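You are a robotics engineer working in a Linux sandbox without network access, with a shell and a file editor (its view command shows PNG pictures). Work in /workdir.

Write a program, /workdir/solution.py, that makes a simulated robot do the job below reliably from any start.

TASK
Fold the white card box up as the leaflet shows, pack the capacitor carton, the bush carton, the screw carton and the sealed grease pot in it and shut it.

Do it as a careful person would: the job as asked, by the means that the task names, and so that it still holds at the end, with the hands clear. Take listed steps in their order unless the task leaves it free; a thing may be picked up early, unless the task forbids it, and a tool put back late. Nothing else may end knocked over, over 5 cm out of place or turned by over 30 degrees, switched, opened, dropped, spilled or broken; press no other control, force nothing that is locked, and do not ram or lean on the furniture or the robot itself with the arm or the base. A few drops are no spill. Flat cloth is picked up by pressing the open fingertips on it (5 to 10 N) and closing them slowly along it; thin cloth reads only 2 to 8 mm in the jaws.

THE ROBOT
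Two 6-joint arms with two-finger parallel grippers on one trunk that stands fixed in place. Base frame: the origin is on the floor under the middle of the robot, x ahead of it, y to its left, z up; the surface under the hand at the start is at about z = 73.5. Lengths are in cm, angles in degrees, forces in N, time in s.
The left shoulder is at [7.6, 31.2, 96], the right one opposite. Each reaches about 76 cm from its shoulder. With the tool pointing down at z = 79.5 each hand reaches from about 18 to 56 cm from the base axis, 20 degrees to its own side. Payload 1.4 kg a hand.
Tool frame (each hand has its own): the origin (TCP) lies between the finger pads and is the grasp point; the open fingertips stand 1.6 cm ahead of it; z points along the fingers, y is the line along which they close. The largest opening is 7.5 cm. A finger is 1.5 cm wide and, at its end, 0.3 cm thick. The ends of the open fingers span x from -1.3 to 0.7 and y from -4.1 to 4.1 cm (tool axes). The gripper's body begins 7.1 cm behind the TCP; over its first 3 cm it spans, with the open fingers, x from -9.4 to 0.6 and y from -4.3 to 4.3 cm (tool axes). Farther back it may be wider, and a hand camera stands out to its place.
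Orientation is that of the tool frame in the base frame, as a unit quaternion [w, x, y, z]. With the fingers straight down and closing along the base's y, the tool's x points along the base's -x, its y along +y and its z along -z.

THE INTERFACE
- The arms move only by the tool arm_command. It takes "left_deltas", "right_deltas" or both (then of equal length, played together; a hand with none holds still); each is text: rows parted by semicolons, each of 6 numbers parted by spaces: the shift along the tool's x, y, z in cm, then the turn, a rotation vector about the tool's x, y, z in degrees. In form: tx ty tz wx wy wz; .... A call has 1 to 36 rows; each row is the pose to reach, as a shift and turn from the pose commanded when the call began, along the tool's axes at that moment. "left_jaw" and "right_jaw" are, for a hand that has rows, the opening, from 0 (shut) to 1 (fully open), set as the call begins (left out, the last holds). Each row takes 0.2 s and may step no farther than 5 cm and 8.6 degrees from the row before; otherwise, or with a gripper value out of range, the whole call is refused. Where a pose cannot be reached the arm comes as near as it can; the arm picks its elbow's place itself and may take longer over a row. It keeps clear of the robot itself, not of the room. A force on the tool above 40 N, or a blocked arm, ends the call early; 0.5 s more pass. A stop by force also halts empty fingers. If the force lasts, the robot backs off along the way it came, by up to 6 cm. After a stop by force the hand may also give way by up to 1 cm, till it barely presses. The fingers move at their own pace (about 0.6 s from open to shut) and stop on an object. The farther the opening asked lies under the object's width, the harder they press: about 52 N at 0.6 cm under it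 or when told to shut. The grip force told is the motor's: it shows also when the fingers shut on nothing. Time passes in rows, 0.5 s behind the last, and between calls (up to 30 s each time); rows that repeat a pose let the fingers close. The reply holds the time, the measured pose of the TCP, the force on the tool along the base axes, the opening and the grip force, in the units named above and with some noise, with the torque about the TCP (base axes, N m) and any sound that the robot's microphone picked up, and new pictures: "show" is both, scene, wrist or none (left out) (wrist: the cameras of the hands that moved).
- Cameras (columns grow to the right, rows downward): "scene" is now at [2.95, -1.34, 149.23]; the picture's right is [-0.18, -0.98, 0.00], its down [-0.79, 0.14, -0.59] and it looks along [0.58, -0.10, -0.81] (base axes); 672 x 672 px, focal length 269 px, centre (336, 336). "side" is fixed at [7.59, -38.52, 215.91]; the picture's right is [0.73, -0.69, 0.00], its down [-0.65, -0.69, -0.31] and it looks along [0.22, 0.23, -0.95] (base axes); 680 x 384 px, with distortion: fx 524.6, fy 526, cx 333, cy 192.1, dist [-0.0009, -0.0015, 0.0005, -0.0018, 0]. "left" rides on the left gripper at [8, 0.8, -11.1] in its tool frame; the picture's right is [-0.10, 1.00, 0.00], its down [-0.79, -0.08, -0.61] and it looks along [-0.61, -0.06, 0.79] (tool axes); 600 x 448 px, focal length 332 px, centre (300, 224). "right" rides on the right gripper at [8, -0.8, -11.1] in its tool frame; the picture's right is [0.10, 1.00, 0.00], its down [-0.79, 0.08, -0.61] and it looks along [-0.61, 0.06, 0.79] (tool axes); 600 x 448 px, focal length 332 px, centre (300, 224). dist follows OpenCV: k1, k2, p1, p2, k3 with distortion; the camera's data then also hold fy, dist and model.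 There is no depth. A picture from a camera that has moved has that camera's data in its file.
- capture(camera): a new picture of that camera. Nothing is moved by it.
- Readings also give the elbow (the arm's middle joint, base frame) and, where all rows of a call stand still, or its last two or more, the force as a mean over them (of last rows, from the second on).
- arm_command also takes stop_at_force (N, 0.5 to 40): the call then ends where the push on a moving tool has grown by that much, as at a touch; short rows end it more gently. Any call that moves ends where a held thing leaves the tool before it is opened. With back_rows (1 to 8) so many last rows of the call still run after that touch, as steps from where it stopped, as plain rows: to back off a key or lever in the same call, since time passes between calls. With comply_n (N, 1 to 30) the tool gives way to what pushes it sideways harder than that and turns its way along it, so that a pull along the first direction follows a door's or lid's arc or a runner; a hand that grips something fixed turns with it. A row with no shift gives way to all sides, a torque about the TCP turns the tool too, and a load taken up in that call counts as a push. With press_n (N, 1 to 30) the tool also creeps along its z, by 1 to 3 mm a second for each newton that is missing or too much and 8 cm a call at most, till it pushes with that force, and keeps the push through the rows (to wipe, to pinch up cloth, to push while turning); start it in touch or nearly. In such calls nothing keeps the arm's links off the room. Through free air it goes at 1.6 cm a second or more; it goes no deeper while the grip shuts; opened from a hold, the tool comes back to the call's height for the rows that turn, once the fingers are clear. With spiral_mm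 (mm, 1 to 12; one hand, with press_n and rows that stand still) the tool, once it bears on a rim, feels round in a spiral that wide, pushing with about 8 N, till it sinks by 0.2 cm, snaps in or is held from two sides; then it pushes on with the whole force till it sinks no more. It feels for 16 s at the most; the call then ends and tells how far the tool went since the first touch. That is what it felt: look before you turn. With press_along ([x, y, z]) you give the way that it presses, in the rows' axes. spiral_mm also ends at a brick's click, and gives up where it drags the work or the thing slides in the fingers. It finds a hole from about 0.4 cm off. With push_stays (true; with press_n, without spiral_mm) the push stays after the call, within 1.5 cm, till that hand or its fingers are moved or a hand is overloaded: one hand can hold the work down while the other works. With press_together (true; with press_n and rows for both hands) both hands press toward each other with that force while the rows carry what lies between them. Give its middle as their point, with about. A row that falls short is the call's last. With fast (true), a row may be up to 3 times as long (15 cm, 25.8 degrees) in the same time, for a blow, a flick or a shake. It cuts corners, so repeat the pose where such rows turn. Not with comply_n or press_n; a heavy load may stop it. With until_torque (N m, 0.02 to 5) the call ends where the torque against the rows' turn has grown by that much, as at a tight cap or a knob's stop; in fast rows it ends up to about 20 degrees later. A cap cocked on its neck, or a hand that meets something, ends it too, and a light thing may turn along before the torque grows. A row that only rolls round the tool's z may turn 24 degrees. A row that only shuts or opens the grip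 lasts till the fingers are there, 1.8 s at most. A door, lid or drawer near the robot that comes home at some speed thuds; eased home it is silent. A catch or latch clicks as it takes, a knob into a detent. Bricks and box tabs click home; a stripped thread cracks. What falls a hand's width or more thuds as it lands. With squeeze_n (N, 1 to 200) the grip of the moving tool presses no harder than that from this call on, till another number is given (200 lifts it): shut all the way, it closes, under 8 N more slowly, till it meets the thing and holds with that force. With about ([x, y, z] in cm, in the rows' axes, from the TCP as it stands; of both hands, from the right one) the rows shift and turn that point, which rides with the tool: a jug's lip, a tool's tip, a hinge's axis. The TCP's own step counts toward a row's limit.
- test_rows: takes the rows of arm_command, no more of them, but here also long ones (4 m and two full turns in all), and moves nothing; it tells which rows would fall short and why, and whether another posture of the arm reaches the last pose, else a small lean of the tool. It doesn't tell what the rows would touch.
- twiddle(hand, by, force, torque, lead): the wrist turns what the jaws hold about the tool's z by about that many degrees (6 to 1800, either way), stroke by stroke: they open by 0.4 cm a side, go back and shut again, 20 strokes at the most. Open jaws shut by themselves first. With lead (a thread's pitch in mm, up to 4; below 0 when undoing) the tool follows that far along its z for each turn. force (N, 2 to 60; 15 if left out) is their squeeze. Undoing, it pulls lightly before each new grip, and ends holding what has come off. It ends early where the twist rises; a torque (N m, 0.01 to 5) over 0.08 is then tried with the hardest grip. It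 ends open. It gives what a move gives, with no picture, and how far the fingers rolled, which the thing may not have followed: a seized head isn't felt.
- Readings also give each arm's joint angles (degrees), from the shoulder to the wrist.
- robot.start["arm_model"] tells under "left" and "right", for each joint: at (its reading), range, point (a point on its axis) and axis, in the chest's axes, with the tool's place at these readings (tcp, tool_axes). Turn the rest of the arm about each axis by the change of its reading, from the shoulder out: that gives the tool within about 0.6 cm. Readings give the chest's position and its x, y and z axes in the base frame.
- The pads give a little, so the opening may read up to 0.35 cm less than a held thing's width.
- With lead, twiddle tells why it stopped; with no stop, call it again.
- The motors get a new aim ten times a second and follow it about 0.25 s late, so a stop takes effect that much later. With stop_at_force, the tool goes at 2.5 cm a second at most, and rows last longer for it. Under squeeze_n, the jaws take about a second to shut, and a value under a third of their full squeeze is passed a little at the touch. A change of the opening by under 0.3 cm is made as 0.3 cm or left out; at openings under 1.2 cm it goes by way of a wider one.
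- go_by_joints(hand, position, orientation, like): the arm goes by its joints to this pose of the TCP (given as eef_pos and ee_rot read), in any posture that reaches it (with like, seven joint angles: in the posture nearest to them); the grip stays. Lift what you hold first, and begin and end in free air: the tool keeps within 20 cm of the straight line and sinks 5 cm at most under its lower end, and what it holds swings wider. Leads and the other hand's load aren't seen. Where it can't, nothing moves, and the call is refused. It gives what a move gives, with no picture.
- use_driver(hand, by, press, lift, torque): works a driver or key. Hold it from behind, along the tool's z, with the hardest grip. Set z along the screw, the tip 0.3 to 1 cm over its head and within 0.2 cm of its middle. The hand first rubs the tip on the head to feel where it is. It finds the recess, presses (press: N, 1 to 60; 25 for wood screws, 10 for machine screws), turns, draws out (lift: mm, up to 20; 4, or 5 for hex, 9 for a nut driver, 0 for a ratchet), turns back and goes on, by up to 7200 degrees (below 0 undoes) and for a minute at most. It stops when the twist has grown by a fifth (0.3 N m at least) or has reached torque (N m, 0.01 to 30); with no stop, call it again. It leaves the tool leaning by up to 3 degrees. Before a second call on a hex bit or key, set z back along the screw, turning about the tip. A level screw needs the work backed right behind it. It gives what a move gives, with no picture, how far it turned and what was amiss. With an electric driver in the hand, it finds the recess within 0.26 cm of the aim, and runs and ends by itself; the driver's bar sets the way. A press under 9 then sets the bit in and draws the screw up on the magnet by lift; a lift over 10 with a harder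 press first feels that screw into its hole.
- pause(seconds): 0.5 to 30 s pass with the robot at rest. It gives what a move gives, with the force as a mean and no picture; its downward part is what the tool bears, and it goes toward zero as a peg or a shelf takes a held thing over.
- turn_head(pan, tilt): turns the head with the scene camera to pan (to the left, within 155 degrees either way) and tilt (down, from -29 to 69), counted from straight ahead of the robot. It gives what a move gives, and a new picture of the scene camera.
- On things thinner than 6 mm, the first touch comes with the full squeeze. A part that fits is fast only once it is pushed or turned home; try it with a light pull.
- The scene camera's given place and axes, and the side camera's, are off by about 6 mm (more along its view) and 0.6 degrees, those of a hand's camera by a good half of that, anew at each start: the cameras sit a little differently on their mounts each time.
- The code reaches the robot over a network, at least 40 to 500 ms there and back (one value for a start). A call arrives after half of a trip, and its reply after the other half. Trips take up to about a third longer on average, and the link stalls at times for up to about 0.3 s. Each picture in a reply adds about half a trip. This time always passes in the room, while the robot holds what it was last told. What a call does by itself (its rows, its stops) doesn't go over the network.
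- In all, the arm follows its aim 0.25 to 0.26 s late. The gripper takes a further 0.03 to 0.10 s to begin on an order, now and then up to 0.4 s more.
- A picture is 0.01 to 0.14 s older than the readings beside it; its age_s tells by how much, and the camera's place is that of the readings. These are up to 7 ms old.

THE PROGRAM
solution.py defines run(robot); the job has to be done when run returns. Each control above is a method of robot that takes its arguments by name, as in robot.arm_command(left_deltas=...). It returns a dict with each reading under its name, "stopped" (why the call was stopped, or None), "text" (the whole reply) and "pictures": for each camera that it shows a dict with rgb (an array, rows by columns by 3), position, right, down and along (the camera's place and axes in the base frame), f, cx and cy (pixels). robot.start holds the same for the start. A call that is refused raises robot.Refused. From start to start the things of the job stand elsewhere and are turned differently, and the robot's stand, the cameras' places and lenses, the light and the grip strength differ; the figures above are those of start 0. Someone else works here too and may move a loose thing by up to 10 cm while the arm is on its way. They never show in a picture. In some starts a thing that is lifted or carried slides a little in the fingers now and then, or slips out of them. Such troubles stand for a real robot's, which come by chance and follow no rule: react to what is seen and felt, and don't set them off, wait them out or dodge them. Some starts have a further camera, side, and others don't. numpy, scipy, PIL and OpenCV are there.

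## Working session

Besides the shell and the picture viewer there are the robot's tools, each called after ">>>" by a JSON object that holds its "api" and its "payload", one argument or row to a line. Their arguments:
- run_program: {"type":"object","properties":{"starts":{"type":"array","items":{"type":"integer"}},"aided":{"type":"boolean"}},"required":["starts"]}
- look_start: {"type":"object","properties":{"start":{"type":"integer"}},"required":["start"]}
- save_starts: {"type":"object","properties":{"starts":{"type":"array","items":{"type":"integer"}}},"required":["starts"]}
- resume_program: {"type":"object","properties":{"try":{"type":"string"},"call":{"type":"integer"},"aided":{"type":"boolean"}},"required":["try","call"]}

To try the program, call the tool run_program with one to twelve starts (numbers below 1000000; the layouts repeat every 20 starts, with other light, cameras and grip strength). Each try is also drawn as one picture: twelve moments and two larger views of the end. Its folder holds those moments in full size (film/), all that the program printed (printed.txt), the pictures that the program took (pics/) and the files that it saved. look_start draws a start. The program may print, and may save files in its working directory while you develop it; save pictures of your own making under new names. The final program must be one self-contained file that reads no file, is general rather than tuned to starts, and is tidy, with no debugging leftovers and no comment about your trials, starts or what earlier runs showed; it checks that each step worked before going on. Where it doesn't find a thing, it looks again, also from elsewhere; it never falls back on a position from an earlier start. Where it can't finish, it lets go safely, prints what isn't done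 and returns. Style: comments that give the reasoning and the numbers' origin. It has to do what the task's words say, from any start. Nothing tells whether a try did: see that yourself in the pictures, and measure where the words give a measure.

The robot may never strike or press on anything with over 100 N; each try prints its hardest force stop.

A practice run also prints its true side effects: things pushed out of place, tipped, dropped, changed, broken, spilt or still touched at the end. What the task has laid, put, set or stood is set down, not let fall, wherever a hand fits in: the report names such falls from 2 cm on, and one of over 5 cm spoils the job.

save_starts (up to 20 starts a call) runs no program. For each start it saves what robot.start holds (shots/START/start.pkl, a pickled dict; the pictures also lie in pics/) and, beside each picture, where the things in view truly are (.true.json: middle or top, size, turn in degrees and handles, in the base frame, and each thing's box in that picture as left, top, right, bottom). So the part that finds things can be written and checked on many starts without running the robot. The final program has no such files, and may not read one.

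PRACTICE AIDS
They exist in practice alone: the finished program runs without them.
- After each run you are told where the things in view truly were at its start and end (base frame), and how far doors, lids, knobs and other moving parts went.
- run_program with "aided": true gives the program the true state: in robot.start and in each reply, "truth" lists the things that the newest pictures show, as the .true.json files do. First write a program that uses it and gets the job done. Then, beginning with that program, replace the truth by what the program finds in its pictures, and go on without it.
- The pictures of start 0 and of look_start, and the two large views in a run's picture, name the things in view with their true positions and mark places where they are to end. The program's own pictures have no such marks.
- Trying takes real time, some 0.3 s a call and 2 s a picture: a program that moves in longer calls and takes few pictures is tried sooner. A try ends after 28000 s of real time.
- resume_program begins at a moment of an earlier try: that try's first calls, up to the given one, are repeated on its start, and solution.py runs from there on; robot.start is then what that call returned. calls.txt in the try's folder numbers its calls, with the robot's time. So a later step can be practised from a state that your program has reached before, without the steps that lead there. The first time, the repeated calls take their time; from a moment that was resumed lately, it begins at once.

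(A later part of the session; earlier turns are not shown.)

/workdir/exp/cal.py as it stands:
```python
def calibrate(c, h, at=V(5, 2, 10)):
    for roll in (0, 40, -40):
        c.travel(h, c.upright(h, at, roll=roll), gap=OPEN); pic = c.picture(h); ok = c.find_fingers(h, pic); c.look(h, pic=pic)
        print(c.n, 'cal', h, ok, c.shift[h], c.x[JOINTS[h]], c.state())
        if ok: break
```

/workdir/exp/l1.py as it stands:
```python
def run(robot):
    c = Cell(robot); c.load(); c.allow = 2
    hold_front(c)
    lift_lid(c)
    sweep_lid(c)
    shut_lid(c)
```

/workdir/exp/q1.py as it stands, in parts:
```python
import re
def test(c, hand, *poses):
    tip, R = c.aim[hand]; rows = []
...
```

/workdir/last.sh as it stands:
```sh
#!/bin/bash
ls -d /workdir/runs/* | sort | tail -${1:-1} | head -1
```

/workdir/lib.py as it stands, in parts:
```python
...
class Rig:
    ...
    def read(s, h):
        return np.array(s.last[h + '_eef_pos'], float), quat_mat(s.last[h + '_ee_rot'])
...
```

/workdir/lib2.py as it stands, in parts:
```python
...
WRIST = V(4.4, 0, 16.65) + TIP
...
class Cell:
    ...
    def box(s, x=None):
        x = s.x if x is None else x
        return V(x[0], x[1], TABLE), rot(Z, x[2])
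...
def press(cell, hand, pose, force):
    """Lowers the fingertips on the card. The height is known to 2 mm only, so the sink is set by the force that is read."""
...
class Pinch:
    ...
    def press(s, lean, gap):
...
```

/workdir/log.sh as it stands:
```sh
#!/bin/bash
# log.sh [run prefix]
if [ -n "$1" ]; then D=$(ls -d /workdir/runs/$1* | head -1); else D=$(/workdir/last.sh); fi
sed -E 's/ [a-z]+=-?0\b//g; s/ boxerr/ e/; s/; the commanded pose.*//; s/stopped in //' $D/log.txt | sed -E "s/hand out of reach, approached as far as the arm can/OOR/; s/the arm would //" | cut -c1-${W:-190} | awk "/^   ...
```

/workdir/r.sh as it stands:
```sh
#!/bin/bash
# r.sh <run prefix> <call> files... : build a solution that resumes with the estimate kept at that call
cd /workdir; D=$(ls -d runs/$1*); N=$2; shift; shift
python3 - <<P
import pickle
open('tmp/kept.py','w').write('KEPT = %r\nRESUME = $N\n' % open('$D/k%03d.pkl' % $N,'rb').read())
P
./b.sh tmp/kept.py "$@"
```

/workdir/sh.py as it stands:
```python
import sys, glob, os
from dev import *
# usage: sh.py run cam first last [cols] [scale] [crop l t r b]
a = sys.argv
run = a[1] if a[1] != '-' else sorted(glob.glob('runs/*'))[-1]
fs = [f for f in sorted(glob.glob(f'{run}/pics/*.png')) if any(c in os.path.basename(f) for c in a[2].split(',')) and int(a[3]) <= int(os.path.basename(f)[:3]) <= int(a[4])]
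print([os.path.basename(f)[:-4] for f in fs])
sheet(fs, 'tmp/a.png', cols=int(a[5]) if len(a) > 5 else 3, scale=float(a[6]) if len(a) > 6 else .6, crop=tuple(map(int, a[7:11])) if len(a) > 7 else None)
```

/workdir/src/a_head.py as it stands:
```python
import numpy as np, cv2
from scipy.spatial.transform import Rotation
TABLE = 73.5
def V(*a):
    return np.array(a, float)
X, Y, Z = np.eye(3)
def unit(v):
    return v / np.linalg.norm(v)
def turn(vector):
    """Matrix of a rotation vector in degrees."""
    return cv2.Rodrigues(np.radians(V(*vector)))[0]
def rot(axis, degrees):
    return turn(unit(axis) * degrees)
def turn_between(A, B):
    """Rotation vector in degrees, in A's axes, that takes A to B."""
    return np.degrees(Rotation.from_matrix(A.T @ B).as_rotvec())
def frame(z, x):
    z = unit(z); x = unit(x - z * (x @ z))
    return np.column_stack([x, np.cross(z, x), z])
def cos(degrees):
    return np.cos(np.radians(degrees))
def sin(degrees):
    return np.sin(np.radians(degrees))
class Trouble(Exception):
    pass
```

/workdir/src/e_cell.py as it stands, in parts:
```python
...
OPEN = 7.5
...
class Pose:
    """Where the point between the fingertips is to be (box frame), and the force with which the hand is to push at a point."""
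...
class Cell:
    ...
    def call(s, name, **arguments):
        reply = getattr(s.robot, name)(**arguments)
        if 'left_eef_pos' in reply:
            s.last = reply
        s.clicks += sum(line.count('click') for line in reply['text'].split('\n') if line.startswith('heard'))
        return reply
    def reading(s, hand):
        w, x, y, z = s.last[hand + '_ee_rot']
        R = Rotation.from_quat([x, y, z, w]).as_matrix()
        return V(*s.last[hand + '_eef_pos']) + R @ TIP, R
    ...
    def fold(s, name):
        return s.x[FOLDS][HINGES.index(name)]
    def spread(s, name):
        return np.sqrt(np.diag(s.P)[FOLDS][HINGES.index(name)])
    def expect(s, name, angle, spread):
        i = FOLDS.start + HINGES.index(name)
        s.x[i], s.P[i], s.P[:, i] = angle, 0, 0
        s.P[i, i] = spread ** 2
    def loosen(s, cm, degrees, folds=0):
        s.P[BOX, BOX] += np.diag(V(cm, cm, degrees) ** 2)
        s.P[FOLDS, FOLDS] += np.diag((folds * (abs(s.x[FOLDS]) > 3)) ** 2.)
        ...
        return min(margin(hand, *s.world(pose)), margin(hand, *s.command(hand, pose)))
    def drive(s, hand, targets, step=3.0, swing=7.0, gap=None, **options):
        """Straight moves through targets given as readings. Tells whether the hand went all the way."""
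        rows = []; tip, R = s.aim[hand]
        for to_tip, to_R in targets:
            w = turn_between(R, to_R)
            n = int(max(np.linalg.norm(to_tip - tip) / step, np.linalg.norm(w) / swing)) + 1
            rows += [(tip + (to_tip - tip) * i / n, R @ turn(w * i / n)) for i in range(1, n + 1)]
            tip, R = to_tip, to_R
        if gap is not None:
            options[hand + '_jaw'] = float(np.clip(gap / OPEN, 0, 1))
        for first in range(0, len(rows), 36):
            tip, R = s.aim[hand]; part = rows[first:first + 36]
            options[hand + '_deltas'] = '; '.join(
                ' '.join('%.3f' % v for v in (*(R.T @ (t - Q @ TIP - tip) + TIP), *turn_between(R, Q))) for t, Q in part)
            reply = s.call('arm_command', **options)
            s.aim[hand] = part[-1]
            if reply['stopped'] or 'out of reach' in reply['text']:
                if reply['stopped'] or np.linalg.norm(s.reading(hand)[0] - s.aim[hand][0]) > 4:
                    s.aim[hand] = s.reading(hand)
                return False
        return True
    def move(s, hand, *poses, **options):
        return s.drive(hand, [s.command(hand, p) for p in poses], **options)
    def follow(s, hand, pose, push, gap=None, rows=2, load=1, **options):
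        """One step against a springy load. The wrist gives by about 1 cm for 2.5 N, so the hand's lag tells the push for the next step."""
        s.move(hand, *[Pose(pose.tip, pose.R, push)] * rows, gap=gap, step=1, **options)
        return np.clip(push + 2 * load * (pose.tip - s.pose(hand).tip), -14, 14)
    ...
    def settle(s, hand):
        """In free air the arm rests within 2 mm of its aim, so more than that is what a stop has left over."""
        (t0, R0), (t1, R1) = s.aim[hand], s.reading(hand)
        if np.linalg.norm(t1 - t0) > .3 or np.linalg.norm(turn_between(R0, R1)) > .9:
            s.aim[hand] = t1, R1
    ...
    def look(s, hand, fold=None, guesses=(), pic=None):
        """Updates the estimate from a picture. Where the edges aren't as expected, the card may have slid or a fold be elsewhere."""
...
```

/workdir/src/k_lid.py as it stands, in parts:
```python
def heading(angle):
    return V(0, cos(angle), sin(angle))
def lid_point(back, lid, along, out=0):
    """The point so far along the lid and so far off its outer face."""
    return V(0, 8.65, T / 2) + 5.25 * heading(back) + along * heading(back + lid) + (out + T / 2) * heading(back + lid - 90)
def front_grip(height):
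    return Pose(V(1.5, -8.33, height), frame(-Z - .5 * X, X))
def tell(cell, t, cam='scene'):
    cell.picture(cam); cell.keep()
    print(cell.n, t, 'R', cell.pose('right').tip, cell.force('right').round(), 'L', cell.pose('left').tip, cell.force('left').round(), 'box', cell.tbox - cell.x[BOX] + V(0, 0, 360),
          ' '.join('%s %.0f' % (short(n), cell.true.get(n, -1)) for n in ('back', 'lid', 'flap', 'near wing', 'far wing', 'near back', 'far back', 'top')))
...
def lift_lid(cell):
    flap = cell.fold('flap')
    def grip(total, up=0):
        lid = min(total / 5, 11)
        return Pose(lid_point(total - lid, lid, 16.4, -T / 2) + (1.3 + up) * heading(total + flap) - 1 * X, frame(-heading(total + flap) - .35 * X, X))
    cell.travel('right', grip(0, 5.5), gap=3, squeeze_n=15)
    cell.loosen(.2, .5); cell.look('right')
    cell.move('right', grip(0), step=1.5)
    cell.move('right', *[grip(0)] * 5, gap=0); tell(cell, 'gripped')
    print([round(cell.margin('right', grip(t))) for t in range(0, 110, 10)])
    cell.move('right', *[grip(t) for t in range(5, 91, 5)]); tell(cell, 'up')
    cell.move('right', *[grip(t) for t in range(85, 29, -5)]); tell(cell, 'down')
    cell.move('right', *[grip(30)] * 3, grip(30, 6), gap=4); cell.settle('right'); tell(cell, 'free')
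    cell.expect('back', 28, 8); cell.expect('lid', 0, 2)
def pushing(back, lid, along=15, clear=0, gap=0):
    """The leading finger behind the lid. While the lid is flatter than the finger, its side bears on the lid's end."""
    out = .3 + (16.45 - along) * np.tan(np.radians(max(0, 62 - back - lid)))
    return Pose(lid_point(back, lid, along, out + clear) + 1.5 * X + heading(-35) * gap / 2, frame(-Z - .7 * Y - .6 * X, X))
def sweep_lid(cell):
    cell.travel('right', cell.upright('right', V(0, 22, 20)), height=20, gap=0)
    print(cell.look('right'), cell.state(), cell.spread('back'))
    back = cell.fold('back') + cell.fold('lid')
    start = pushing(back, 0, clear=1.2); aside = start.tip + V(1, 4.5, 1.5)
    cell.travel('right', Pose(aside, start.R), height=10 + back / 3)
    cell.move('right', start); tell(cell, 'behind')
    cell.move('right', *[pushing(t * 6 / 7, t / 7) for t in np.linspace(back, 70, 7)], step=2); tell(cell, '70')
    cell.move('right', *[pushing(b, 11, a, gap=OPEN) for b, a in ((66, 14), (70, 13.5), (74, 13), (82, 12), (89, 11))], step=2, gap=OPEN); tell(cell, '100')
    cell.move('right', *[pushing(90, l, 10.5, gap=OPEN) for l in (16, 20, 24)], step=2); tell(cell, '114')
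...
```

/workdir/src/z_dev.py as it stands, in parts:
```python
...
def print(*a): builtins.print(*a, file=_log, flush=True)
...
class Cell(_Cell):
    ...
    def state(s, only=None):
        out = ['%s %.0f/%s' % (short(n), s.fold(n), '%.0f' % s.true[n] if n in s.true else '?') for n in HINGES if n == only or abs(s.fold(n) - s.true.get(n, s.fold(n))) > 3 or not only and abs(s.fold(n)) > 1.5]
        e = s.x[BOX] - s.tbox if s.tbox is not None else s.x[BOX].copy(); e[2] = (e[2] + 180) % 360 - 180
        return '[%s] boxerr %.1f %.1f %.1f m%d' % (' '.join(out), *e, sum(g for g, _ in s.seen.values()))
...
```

```bash
cd /workdir && W=220 ./log.sh | head -50
```

```text
461 gripped R [-0.95 30.99  1.36] [ 4. -3.  1.] L [ 1.36 -8.37  2.7 ] [-0. -1. -0.] box [-0.06 -0.54 -0.2 ] back 0 lid 0 flap 61 nw 89 fw 92 nb 88 fb 90 top 80
[28, 37, 43, 47, 49, 50, 49, 46, 34, 23, -1]
   ! 462  ['right OOR: row 17 (row 17: meet the other arm; short by 0.9 cm and 2.0 degrees)']
463 up R [-1.1  11.27 22.21] [ 4.  3. -1.] L [ 1.39 -8.48  2.69] [-0. -1. -0.] box [-0.16 -0.44 -0.2 ] back 0 lid 12 flap 60 nw 89 fw 92 nb 88 fb 90 top 80
465 down R [-0.9  29.07  9.39] [ 3. -2. -0.] L [ 1.38 -8.45  2.69] [ 4. -5.  0.] box [-0.06 -0.44 -0.2 ] back 0 lid -1 flap 63 nw 89 fw 92 nb 88 fb 90 top 79
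467 free R [-0.71 29.46 15.17] [ 1. -1. -2.] L [ 1.37 -8.46  2.7 ] [-0. -0. -0.] box [-0.06 -0.44 -0.2 ] back 0 lid -1 flap 62 nw 89 fw 92 nb 88 fb 90 top 79
True [front 90/90 top 83/79 inner 180/180 back 22/0 flap 62/62 near 88/89 nf 90/? nb 89/88 nw 89/89 far 89/89 ff 90/? fb 91/90 fw 92/92] e 0.1 0.4 -0.1 m161 0.9003559377181958
472 behind R [ 1.42 28.63  5.29] [-5.  5. -1.] L [ 1.45 -8.52  2.72] [-0.  0.  0.] box [-0.1  -0.35  0.07] back 0 lid -1 flap 62 nw 89 fw 92 nb 88 fb 90 top 79
474 70 R [ 1.33 17.05 18.62] [-5.  5.  0.] L [ 1.45 -8.53  2.71] [ 0. -0.  0.] box [-0.1  -0.35  0.07] back 0 lid 6 flap 62 nw 89 fw 92 nb 88 fb 90 top 79
476 100 R [ 1.35 10.4  14.28] [-3.  3.  0.] L [ 1.46 -8.54  2.7 ] [ 1. -1.  1.] box [-0.1  -0.25  0.07] back 90 lid 9 flap 62 nw 89 fw 92 nb 90 fb 90 top 79
478 114 R [ 0.42  9.07 13.62] [ 2. 16. 11.] L [ 1.1  -8.88  2.68] [-3. -1.  0.] box [0.6  0.35 1.07] back 90 lid 12 flap 63 nw 89 fw 92 nb 90 fb 90 top 79
480 guide R [ 1.12  8.26 13.23] [0. 1. 2.] L [ 1.5  -9.41  4.8 ] [ 3. -3.  2.] box [0.2  0.45 1.07] back 90 lid 13 flap 48 nw 89 fw 92 nb 90 fb 90 top 78
482 60 R [1.53 5.54 7.32] [ 1. -1.  5.] L [ 1.46 -9.4   4.87] [ 1. -4.  1.] box [0.2  0.65 1.07] back 90 lid 55 flap 48 nw 89 fw 92 nb 90 fb 90 top 78
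   ! 483 row 3 (left hand): the held thing left the tool
485 64 R [1.49 5.32 7.08] [-0. -1.  4.] L [  1.62 -10.69   6.28] [-0.  0. -1.] box [0.2  0.95 1.07] back 90 lid 56 flap 49 nw 89 fw 92 nb 90 fb 90 top 78
487 at flap R [1.49 5.28 7.11] [1. 0. 3.] L [  1.57 -10.39  12.61] [ 5. -8.  1.] box [0.2  0.95 1.07] back 90 lid 55 flap 51 nw 89 fw 92 nb 90 fb 90 top 78
489 tuck 70 [-0.  1.  1.] R [1.48 5.27 7.11] [0. 1. 3.] L [ 1.53 -8.99 10.44] [ 3. -5.  1.] box [0.2  0.95 1.07] back 90 lid 55 flap 84 nw 89 fw 92 nb 90 fb 90 top 78
491 tuck 80 [-0.  1.  1.] R [1.47 5.27 7.13] [1. 1. 4.] L [ 1.51 -8.52 10.25] [ 1. -3. -1.] box [0.2  0.95 1.07] back 90 lid 55 flap 90 nw 89 fw 92 nb 90 fb 90 top 78
493 tuck 92 [-0.  2.  1.] R [1.47 5.27 7.14] [1. 1. 3.] L [ 1.5  -8.01  9.94] [ 3. -6.  0.] box [0.2  0.95 1.07] back 90 lid 55 flap 98 nw 89 fw 92 nb 90 fb 90 top 78
495 tuck 104 [-0.  2.  0.] R [1.47 5.27 7.14] [1. 2. 4.] L [ 1.51 -7.22  9.68] [ 4. -8.  2.] box [0.2  0.95 1.07] back 90 lid 55 flap 108 nw 89 fw 92 nb 90 fb 90 top 78
497 tuck 112 [-0.  2.  0.] R [1.47 5.25 7.12] [-0.  2.  3.] L [ 1.5  -6.85  9.61] [ 2. -6.  1.] box [0.2  0.95 1.07] back 90 lid 55 flap 113 nw 89 fw 92 nb 90 fb 90 top 78
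499 tuck 112 [-0.  3.  0.] R [1.47 5.24 7.12] [1. 2. 5.] L [ 1.49 -6.84  9.62] [ 2. -5.  0.] box [0.2  0.95 1.07] back 90 lid 55 flap 113 nw 89 fw 92 nb 90 fb 90 top 78
502 lower 68 [ 0.  2. -1.] R [1.34 5.06 6.82] [2. 1. 6.] L [ 1.42 -6.78  8.91] [ 0. -2.  2.] box [0.3  1.15 1.07] back 88 lid 59 flap 117 nw 89 fw 92 nb 90 fb 90 top 78
505 lower 72 [ 0.  2. -1.] R [1.35 5.13 6.33] [1. 1. 5.] L [ 1.51 -7.06  7.39] [-0. -0.  2.] box [0.3  0.95 2.07] back 87 lid 66 flap 112 nw 89 fw 92 nb 90 fb 90 top 78
507 78 R [1.28 4.93 5.97] [1. 3. 9.] L [ 1.54 -7.34  7.23] [ 2. -6. -2.] box [0.3  0.95 2.07] back 90 lid 64 flap 112 nw 89 fw 92 nb 90 fb 90 top 78
509 out R [1.32 5.07 5.68] [-0.  0.  5.] L [  1.61 -13.03   9.89] [-2.  4. -2.] box [0.3  0.95 2.07] back 90 lid 67 flap 63 nw 89 fw 92 nb 90 fb 90 top 78
511 90 R [1.34 5.13 4.25] [ 4. -1.  3.] L [  1.61 -13.04   9.87] [-2.  1. -1.] box [0.3  0.95 2.07] back 90 lid 81 flap 63 nw 89 fw 92 nb 90 fb 90 top 78
516 pressed R [1.49 5.07 3.55] [ 0.  1. 12.] L [  1.59 -13.05   9.88] [-2.  3. -0.] box [0.2  0.85 2.07] back 90 lid 86 flap 39 nw 89 fw 92 nb 90 fb 91 top 78
518 off R [ 1.34  5.4  12.13] [-1. -1. -1.] L [  1.6  -13.05   9.88] [-2.  2. -1.] box [ 0.2   3.25 -0.93] back 65 lid 56 flap 52 nw 89 fw 92 nb 90 fb 89 top 78
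520 later R [ 1.33  5.43 12.16] [-1. -1. -1.] L [  1.59 -13.05   9.92] [ 0.  1. -1.] box [ 0.2   3.25 -0.93] back 65 lid 56 flap 52 nw 89 fw 92 nb 90 fb 89 top 78
```

```bash
cd /workdir
python3 sh.py - left 520 600 4 .5
```

```text
['536_left', '538_left', '541_left', '543_left', '545_left', '547_left', '549_left', '551_left', '553_left', '555_left', '558_left', '561_left', '563_left', '565_left', '567_left', '572_left', '574_left', '577_left']
```

View /workdir/tmp/a.png

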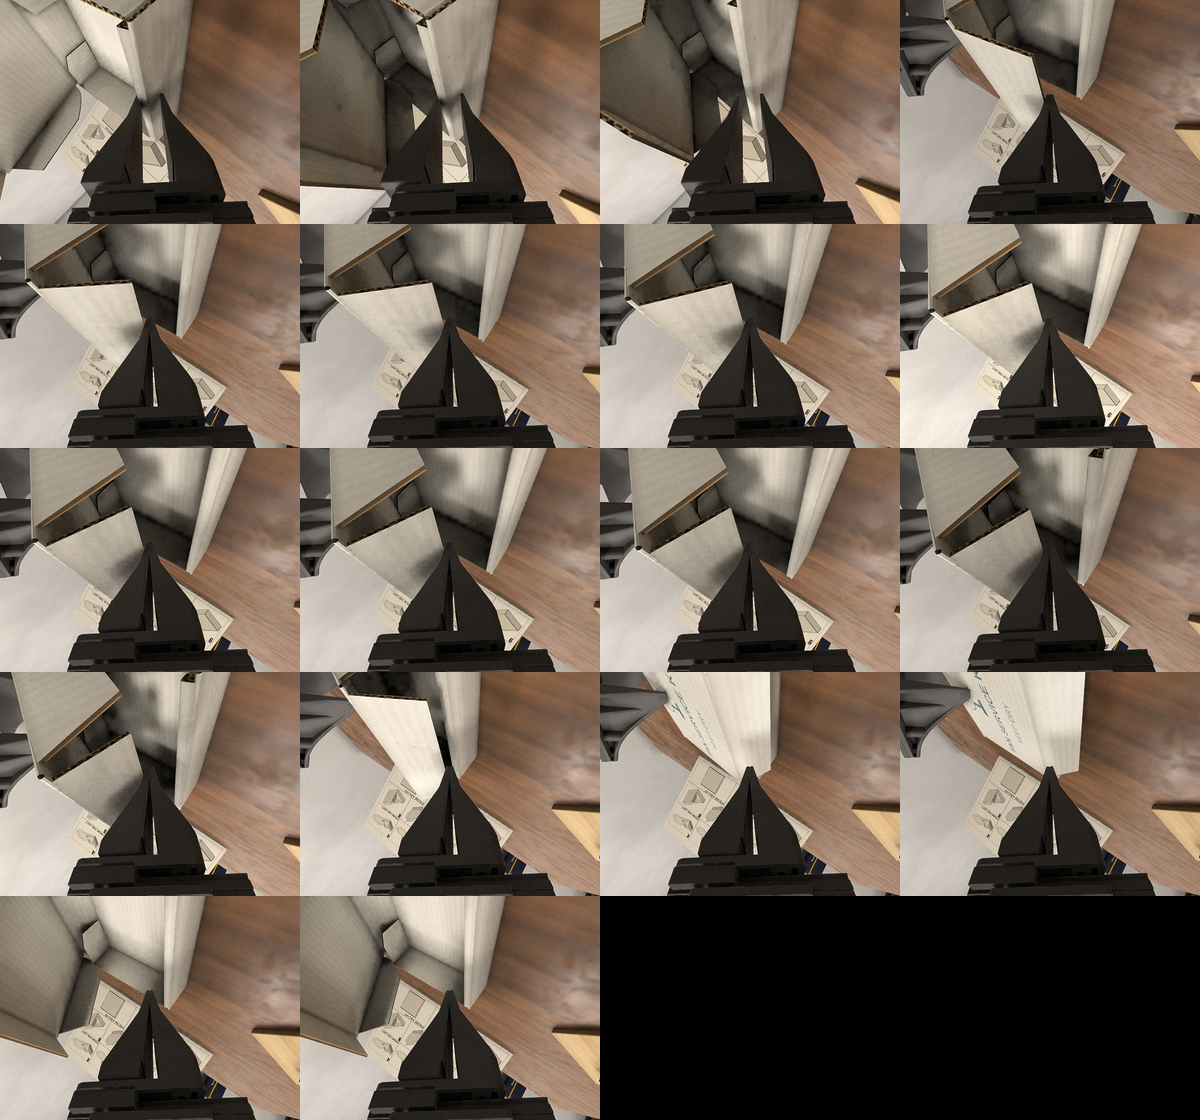

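```bash
cd /workdir && python3 sh.py - scene 515 540 3 1.6 230 170 520 400
```

```text
['517_scene', '519_scene', '521_scene', '523_scene', '528_scene', '530_scene', '532_scene', '534_scene']
```

View /workdir/tmp/a.png

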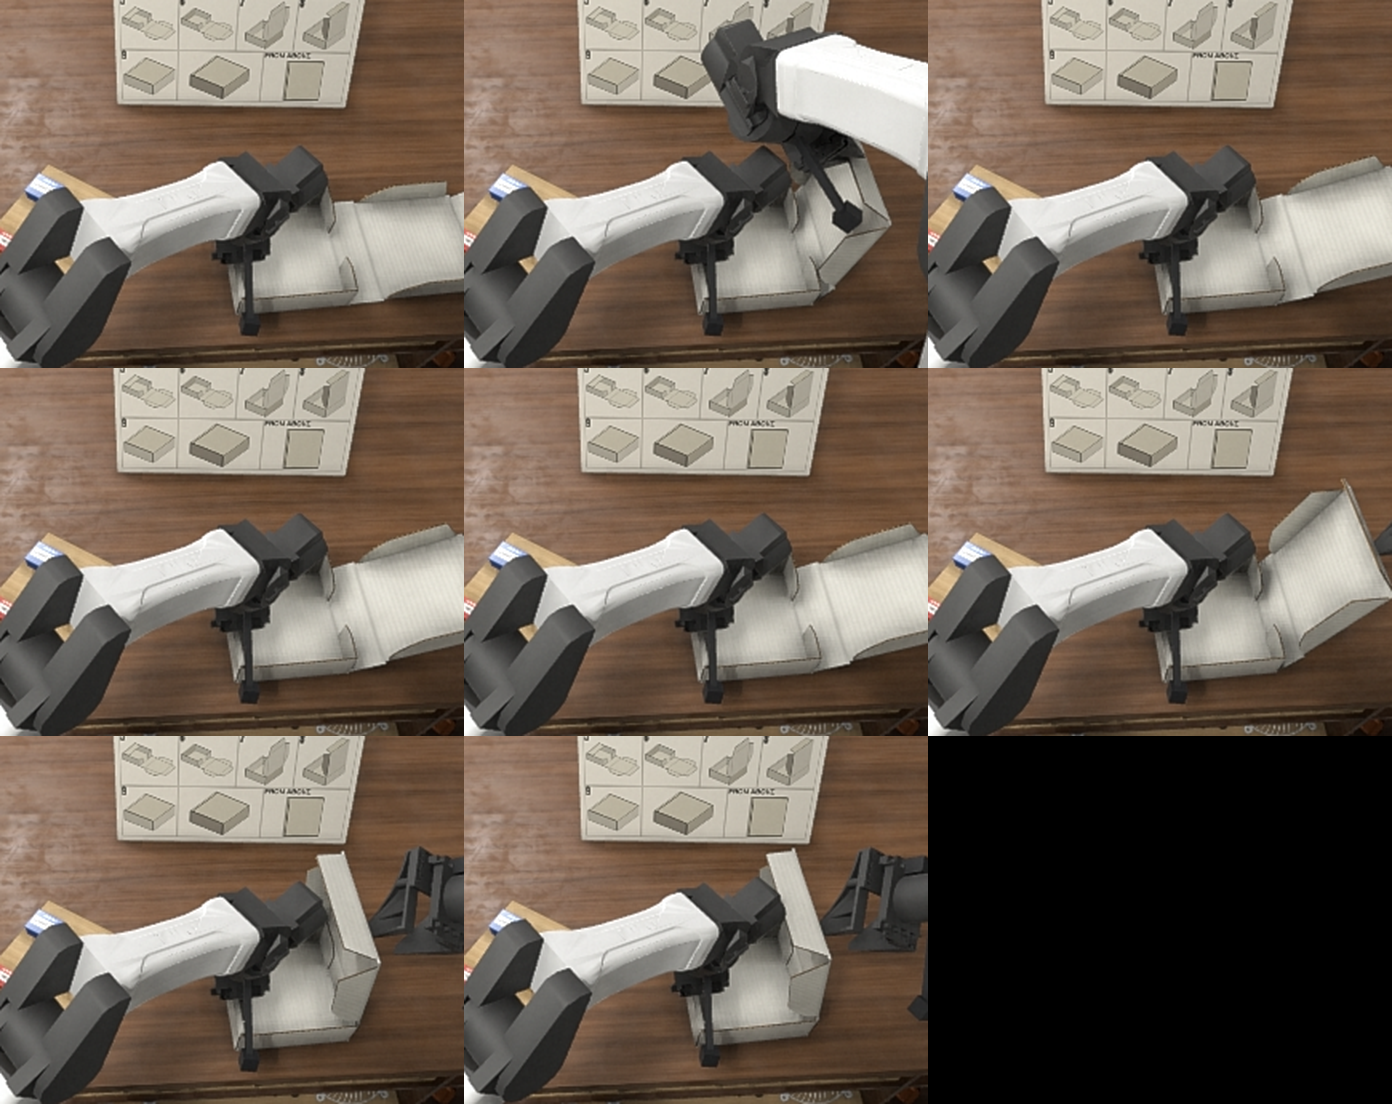

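```bash
cd /workdir
python3 - <<'E'
s=open('src/e_cell.py').read()
old=s[s.index("            s.aim[hand] = part[-1]\n"):s.index("    def move(s, hand")]
new='''            s.aim[hand] = part[-1]
            if reply['stopped'] or 'out of reach' in reply['text']:
                if reply['stopped'] or np.linalg.norm(s.reading(hand)[0] - s.aim[hand][0]) > 4:
                    s.aim[hand] = s.reading(hand)
                lost = re.search(r'row (\\d+).*left the tool', reply['stopped'] or '')
                if lost and not holding:
                    return s.drive(hand, rows[first + int(lost[1]) - 1:], 1.01 * step, 1.01 * swing, holding=True, **options)
                return False
        return True
'''
s=s.replace(old,new).replace("swing=7.0, gap=None, **options):\n        \"\"\"Straight","swing=7.0, gap=None, holding=False, **options):\n        \"\"\"Straight")
open('src/e_cell.py','w').write(s)
s=open('src/a_head.py').read()
open('src/a_head.py','w').write('import re\n'+s)

s=open('src/k_lid.py').read()
s=s.replace("range(5, 91, 5)","range(5, 81, 5)").replace("range(85, 29, -5)","range(75, 24, -5)").replace("*[grip(30)] * 3, grip(30, 6)","*[grip(25)] * 3, grip(25, 6)").replace("cell.expect('back', 28, 8)","cell.expect('back', 21, 6)")
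i=s.index("    cell.move('right', *[pushing(t * 6")
s=s[:i]+'''    cell.move('right', *[pushing(t * 6 / 7, t / 7) for t in np.linspace(back, 66, 7)], step=2); tell(cell, '66')
    cell.move('right', *[pushing(b, 10, a, gap=OPEN) for b, a in ((66, 14), (70, 13.5), (74, 12.5), (77, 11.5))], step=2, gap=OPEN); tell(cell, '87')
def shut_lid(cell):
    grip = cell.pose('left'); gap = 1.7; sink = .6
    def forked(lean, height, back=0):
        R = rot(X, lean) @ front_grip(0).R
        return Pose(V(1.5, grip.tip[1] - .5, height) + heading(lean) * gap / 2 + heading(lean + 90) * back, R)
    def cornered(lid, clear=0):
        pose = pushing(90, lid, 5.95 / sin(lid), clear, OPEN)
        return Pose(pose.tip - Z * sink, pose.R, (3 if clear == 0 else 0) * heading(lid + 180))
    def tucking(lid, flap, out=0, depth=2.8):
        angle = 90 + lid + flap
        return Pose(lid_point(90, lid, 16.4, -T / 2) + depth * heading(angle) + (.4 + out) * heading(angle - 90) + 1.5 * X, forked(38, 0).R)
    cell.move('left', *[forked(0, 2.5)] * 2, forked(0, 4.3), forked(18, 4.5), forked(35, 4.6), *[forked(48, 4.6)] * 2, gap=gap, step=1, swing=5); tell(cell, 'guide', 'left')
    cell.move('right', *[pushing(b, l, 10.5, gap=OPEN) for b, l in ((84, 10), (90, 12), (90, 19), (90, 26))], step=1); tell(cell, '116', 'left')
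    cell.move('right', *[pushing(90, l, a, gap=OPEN) for l, a in ((32, 10.2), (39, 9.6), (46, 8.8), (53, 7.9))], cornered(58), step=1); tell(cell, '58', 'left')
    cell.move('left', forked(48, 4.6, 2), forked(48, 4.6, 5), Pose(V(1.5, -13, 10.5), forked(40, 0).R), step=1.5); cell.settle('left')
    cell.expect('back', 90, 1); cell.expect('flap', cell.fold('flap'), 4)
    for _ in range(4):
        cell.move('right', cornered(63), cornered(63))
        cell.expect('lid', 63, 6); cell.loosen(.6, 1.5)
        print(cell.look('left'), cell.state(), cell.spread('lid'), sink)
        if abs(cell.fold('lid') - 63) < 2:
            break
        sink += .12 * (63 - cell.fold('lid'))
    flap = cell.fold('flap')
    cell.move('left', tucking(63, flap, 2), gap=0); tell(cell, 'at flap', 'left')
    push = V(0, 0, 0)
    for w in (flap + 8, 80, 92, 104, 110):
        push = cell.follow('left', tucking(63, w), push)
    tell(cell, 'tuck %.0f %s' % (w, push.round()), 'left')
    for lid in (67, 71, 74):
        cell.move('right', cornered(lid), cornered(lid))
        push = cell.follow('left', tucking(lid, 110), push); tell(cell, 'lower %.0f %s' % (lid, push.round()), 'left')
    cell.move('right', cornered(77), cornered(80)); tell(cell, '80', 'left')
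    cell.move('left', Pose(tucking(74, 110).tip + V(0, -2, .7), forked(38, 0).R), Pose(V(1.5, -13, 10), forked(38, 0).R), step=1); tell(cell, 'out', 'left')
    cell.move('right', cornered(85), cornered(90), step=.5); tell(cell, '90', 'left')
    press(cell, 'right', cornered(90), 16); tell(cell, 'pressed', 'left')
    cell.move('right', cornered(90, 1), cornered(90, 8), step=1); tell(cell, 'off', 'left')
    cell.call('pause', seconds=20); tell(cell, 'later', 'left')
'''
open('src/k_lid.py','w').write(s)
E
./r.sh 072_start8 452 exp/cal.py exp/l1.py
```

```text
(no output)
```

>>> {"api": "resume_program", "payload": {
  "try": "072_start8",
  "call": 452,
  "aided": true
}}

```text
start 8: the program ran to its end; ended at 865 s after 67 calls; force stops 0; side effects: kitbox lid is still touched; picture: runs/077_start8/film.png
truly, at the start (base frame, cm): white card box middle [40.6, -18.4, 73.6], turned -178.0 degrees; capacitor carton middle [55.3, 15.7, 75.8], turned -123.0 degrees; white card box inside top [40.6, -18.6, 73.8], turned -178.0 degrees; bush carton middle [46.4, 13.2, 75.7], turned -123.0 degrees; screw carton middle [46.1, 21.8, 75.6], turned -123.0 degrees; sealed grease pot middle [38.1, 18.7, 75.7], turned -123.0 degrees; white card box right front ear middle [28.4, -7.6, 73.6], turned to -0.0 degrees (shut 90.0, open 0.0); white card box right side middle [28.8, -18.9, 73.6], turned to -0.0 degrees (shut 90.0, open 0.0); white card box front wall middle [40.2, -7.1, 73.6], turned to -0.0 degrees (shut 90.0, open 0.0); white card box wall top middle [40.1, -4.1, 73.6], turned to -0.0 degrees (shut 90.0, open 0.0); white card box inner wall middle [40.0, -1.2, 73.6], turned to -0.0 degrees (shut 90.0, open 0.0); white card box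 right back ear middle [29.2, -30.1, 73.6], turned to 0.0 degrees (shut 90.0, open 0.0); white card box back wall middle [41.0, -29.8, 73.6], turned to -0.0 degrees (shut 90.0, open 0.0); white card box left front ear middle [52.0, -6.8, 73.6], turned to -0.0 degrees (shut 90.0, open 0.0); white card box left side middle [52.4, -18.0, 73.6], turned to 0.0 degrees (shut 90.0, open 0.0); white card box right lid wing middle [30.6, -41.3, 73.6], turned to 0.0 degrees (shut 90.0, open 0.0)
truly, at the end (base frame, cm): white card box middle [43.6, -16.4, 73.7], turned -178.0 degrees; capacitor carton middle [55.3, 15.7, 75.8], turned -123.0 degrees; white card box inside top [43.6, -16.6, 73.8], turned -178.0 degrees; bush carton middle [46.4, 13.2, 75.7], turned -123.0 degrees; screw carton middle [46.1, 21.8, 75.6], turned -123.0 degrees; sealed grease pot middle [38.1, 18.7, 75.7], turned -123.0 degrees; white card box lid middle [43.9, -24.1, 85.6], turned to 55.6 degrees (shut 90.0, open 0.0); white card box wall top middle [43.4, -8.1, 79.0], turned to 77.5 degrees (shut 90.0, open 0.0); white card box right lid wing middle [35.1, -22.4, 85.0], turned to 88.8 degrees (shut 90.0, open 0.0); white card box inner wall middle [43.4, -8.5, 76.5], turned to 101.5 degrees (shut 90.0, open 0.0); white card box front wall middle [43.3, -7.8, 76.3], turned to 89.6 degrees (shut 90.0, open 0.0); white card box lid flap middle [43.7, -18.4, 93.5], turned to 48.4 degrees (shut 90.0, open 0.0); white card box back wall middle [43.9, -26.4, 76.0], turned to 60.5 degrees (shut 90.0, open 0.0); white card box right back ear middle [37.6, -25.0, 76.3], turned to 88.4 degrees (shut 90.0, open 0.0); white card box left lid wing middle [52.4, -21.9, 85.0], turned to 91.6 degrees (shut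 90.0, open 0.0); white card box right side middle [34.4, -16.7, 76.3], turned to 89.1 degrees (shut 90.0, open 0.0)
truly, parts that move: white card box right front ear turns from 90 (shut) to 0 (open) degrees: -0 at the start, -0 to 89.6 on the way, 89.6 at the end; white card box right side turns from 90 (shut) to 0 (open) degrees: -0 at the start, -0 to 89.1 on the way, 89.1 at the end; white card box front wall turns from 90 (shut) to 0 (open) degrees: -0 at the start, -0 to 90.3 on the way, 89.6 at the end; white card box wall top turns from 90 (shut) to 0 (open) degrees: -0 at the start, -0 to 79.8 on the way, 77.5 at the end; white card box inner wall turns from 90 (shut) to 0 (open) degrees: -0 at the start, -0 to 101.5 on the way, 101.5 at the end; white card box right back ear turns from 90 (shut) to 0 (open) degrees: 0 at the start, 0 to 92.7 on the way, 88.4 at the end; white card box back wall turns from 90 (shut) to 0 (open) degrees: -0 at the start, -0 to 90.6 on the way, 60.5 at the end; white card box left front ear turns from 90 (shut) to 0 (open) degrees: -0 at the start, -0 to -0 on the way, -0 at the end
```

```bash
cd /workdir && W=220 ./log.sh | tail -n +6 | head -50
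```

```text
True [front 90/90 top 83/79 inner 180/180 back 22/0 flap 63/62 near 88/89 nf 90/? nb 89/88 nw 89/89 far 89/89 ff 90/? fb 91/90 fw 92/92] e 0.2 0.3 0.7 m160 0.8964264104330039
472 behind R [ 1.76 28.64  5.21] [-4.  5. -2.] L [ 1.75 -8.47  2.38] [-0.  0.  0.] box [-0.16 -0.34 -0.7 ] back 0 lid -0 flap 62 nw 89 fw 92 nb 88 fb 90 top 79
474 66 R [ 1.5  18.24 17.96] [-5.  7. -0.] L [ 1.74 -8.47  2.38] [-2.  2. -0.] box [-0.16 -0.34 -0.7 ] back 0 lid 6 flap 62 nw 89 fw 92 nb 88 fb 90 top 79
476 87 R [ 1.33 14.04 14.64] [-6.  6. -1.] L [ 1.76 -8.5   2.36] [-0. -0. -0.] box [-0.16 -0.24 -0.7 ] back 78 lid 9 flap 62 nw 89 fw 92 nb 88 fb 90 top 79
478 guide R [ 1.34 14.02 14.59] [ 0.  1. -1.] L [ 1.65 -8.86  4.76] [ 0. -0.  0.] box [ 0.04 -0.14 -0.7 ] back 74 lid 7 flap 62 nw 89 fw 92 nb 89 fb 90 top 78
480 116 R [ 1.35  7.71 12.76] [-4.  3. -0.] L [ 1.66 -8.87  4.76] [ 0. -1.  1.] box [ 0.04 -0.14  0.3 ] back 90 lid 21 flap 62 nw 89 fw 92 nb 90 fb 90 top 78
482 58 R [1.54 5.4  7.76] [ 6.  7. 23.] L [ 1.57 -8.85  4.81] [ 1. -1.  1.] box [0.04 0.06 0.3 ] back 91 lid 52 flap 62 nw 89 fw 92 nb 92 fb 92 top 78
   ! 483 row 3 (left hand): the held thing left the tool
False [front 90/90 top 83/78 inner 180/179 back 90/90 lid 63/51 flap 63/62 near 88/89 nf 90/90 nb 89/92 nw 89/89 far 89/89 ff 90/? fb 91/92 fw 92/92] e -0.2 -0.7 -0.3 m30 6.0 0.6
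488 at flap R [1.25 4.95 7.89] [ 3.  2. 10.] L [ 1.48 -9.64 13.27] [ 4. -4. -1.] box [0.24 0.76 0.3 ] back 90 lid 51 flap 62 nw 89 fw 92 nb 92 fb 92 top 78
494 tuck 110 [-0.  3.  1.] R [1.2  4.94 7.92] [ 3.  3. 10.] L [ 1.52 -7.14  9.97] [ 1. -6. -1.] box [0.34 0.76 0.3 ] back 90 lid 50 flap 88 nw 89 fw 92 nb 92 fb 92 top 78
497 lower 67 [-0.  2. -0.] R [0.98 4.75 7.78] [ 2.  6. 17.] L [ 1.4  -6.74  9.59] [-0. -2.  3.] box [0.44 0.96 1.3 ] back 90 lid 49 flap 97 nw 89 fw 92 nb 92 fb 92 top 78
500 lower 71 [-0.  1. -1.] R [0.81 4.63 7.77] [ 5.  6. 21.] L [ 1.54 -6.75  8.41] [ 3. -3.  0.] box [0.54 1.16 1.3 ] back 90 lid 49 flap 92 nw 89 fw 92 nb 92 fb 92 top 78
503 lower 74 [-0.  1. -1.] R [0.58 4.45 7.71] [ 6.  6. 24.] L [ 1.63 -7.28  7.13] [1. 0. 2.] box [0.74 1.46 2.3 ] back 90 lid 48 flap 68 nw 89 fw 92 nb 92 fb 92 top 78
505 80 R [0.31 4.31 7.08] [ 2.  5. 15.] L [ 1.94 -7.98  6.46] [ 2. -3.  0.] box [0.94 1.76 2.3 ] back 90 lid 51 flap 66 nw 89 fw 92 nb 92 fb 92 top 78
507 out R [0.79 4.89 5.88] [-0. -1.  5.] L [  1.58 -12.92   9.98] [-4.  5. -2.] box [0.84 1.76 2.3 ] back 90 lid 62 flap 48 nw 89 fw 92 nb 91 fb 91 top 78
509 90 R [1.01 4.77 4.63] [-1.  1.  3.] L [  1.57 -12.98   9.93] [-1.  2. -2.] box [0.84 1.76 2.3 ] back 90 lid 75 flap 48 nw 89 fw 92 nb 90 fb 91 top 78
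515 pressed R [1.49 4.9  3.41] [ 1.  4. 12.] L [  1.58 -12.99   9.94] [-2.  2. -0.] box [0.54 1.46 2.3 ] back 90 lid 86 flap 38 nw 89 fw 92 nb 90 fb 91 top 78
517 off R [ 1.28  5.46 12.36] [ 0. -0. -4.] L [  1.58 -12.99   9.94] [-2.  1. -1.] box [ 0.74  4.36 -0.7 ] back 61 lid 56 flap 48 nw 89 fw 92 nb 88 fb 91 top 78
519 later R [ 1.24  5.47 12.41] [-1.  0. -1.] L [  1.53 -12.96   9.98] [-0. -1. -1.] box [ 0.74  4.36 -0.7 ] back 60 lid 56 flap 48 nw 89 fw 92 nb 88 fb 91 top 78
```

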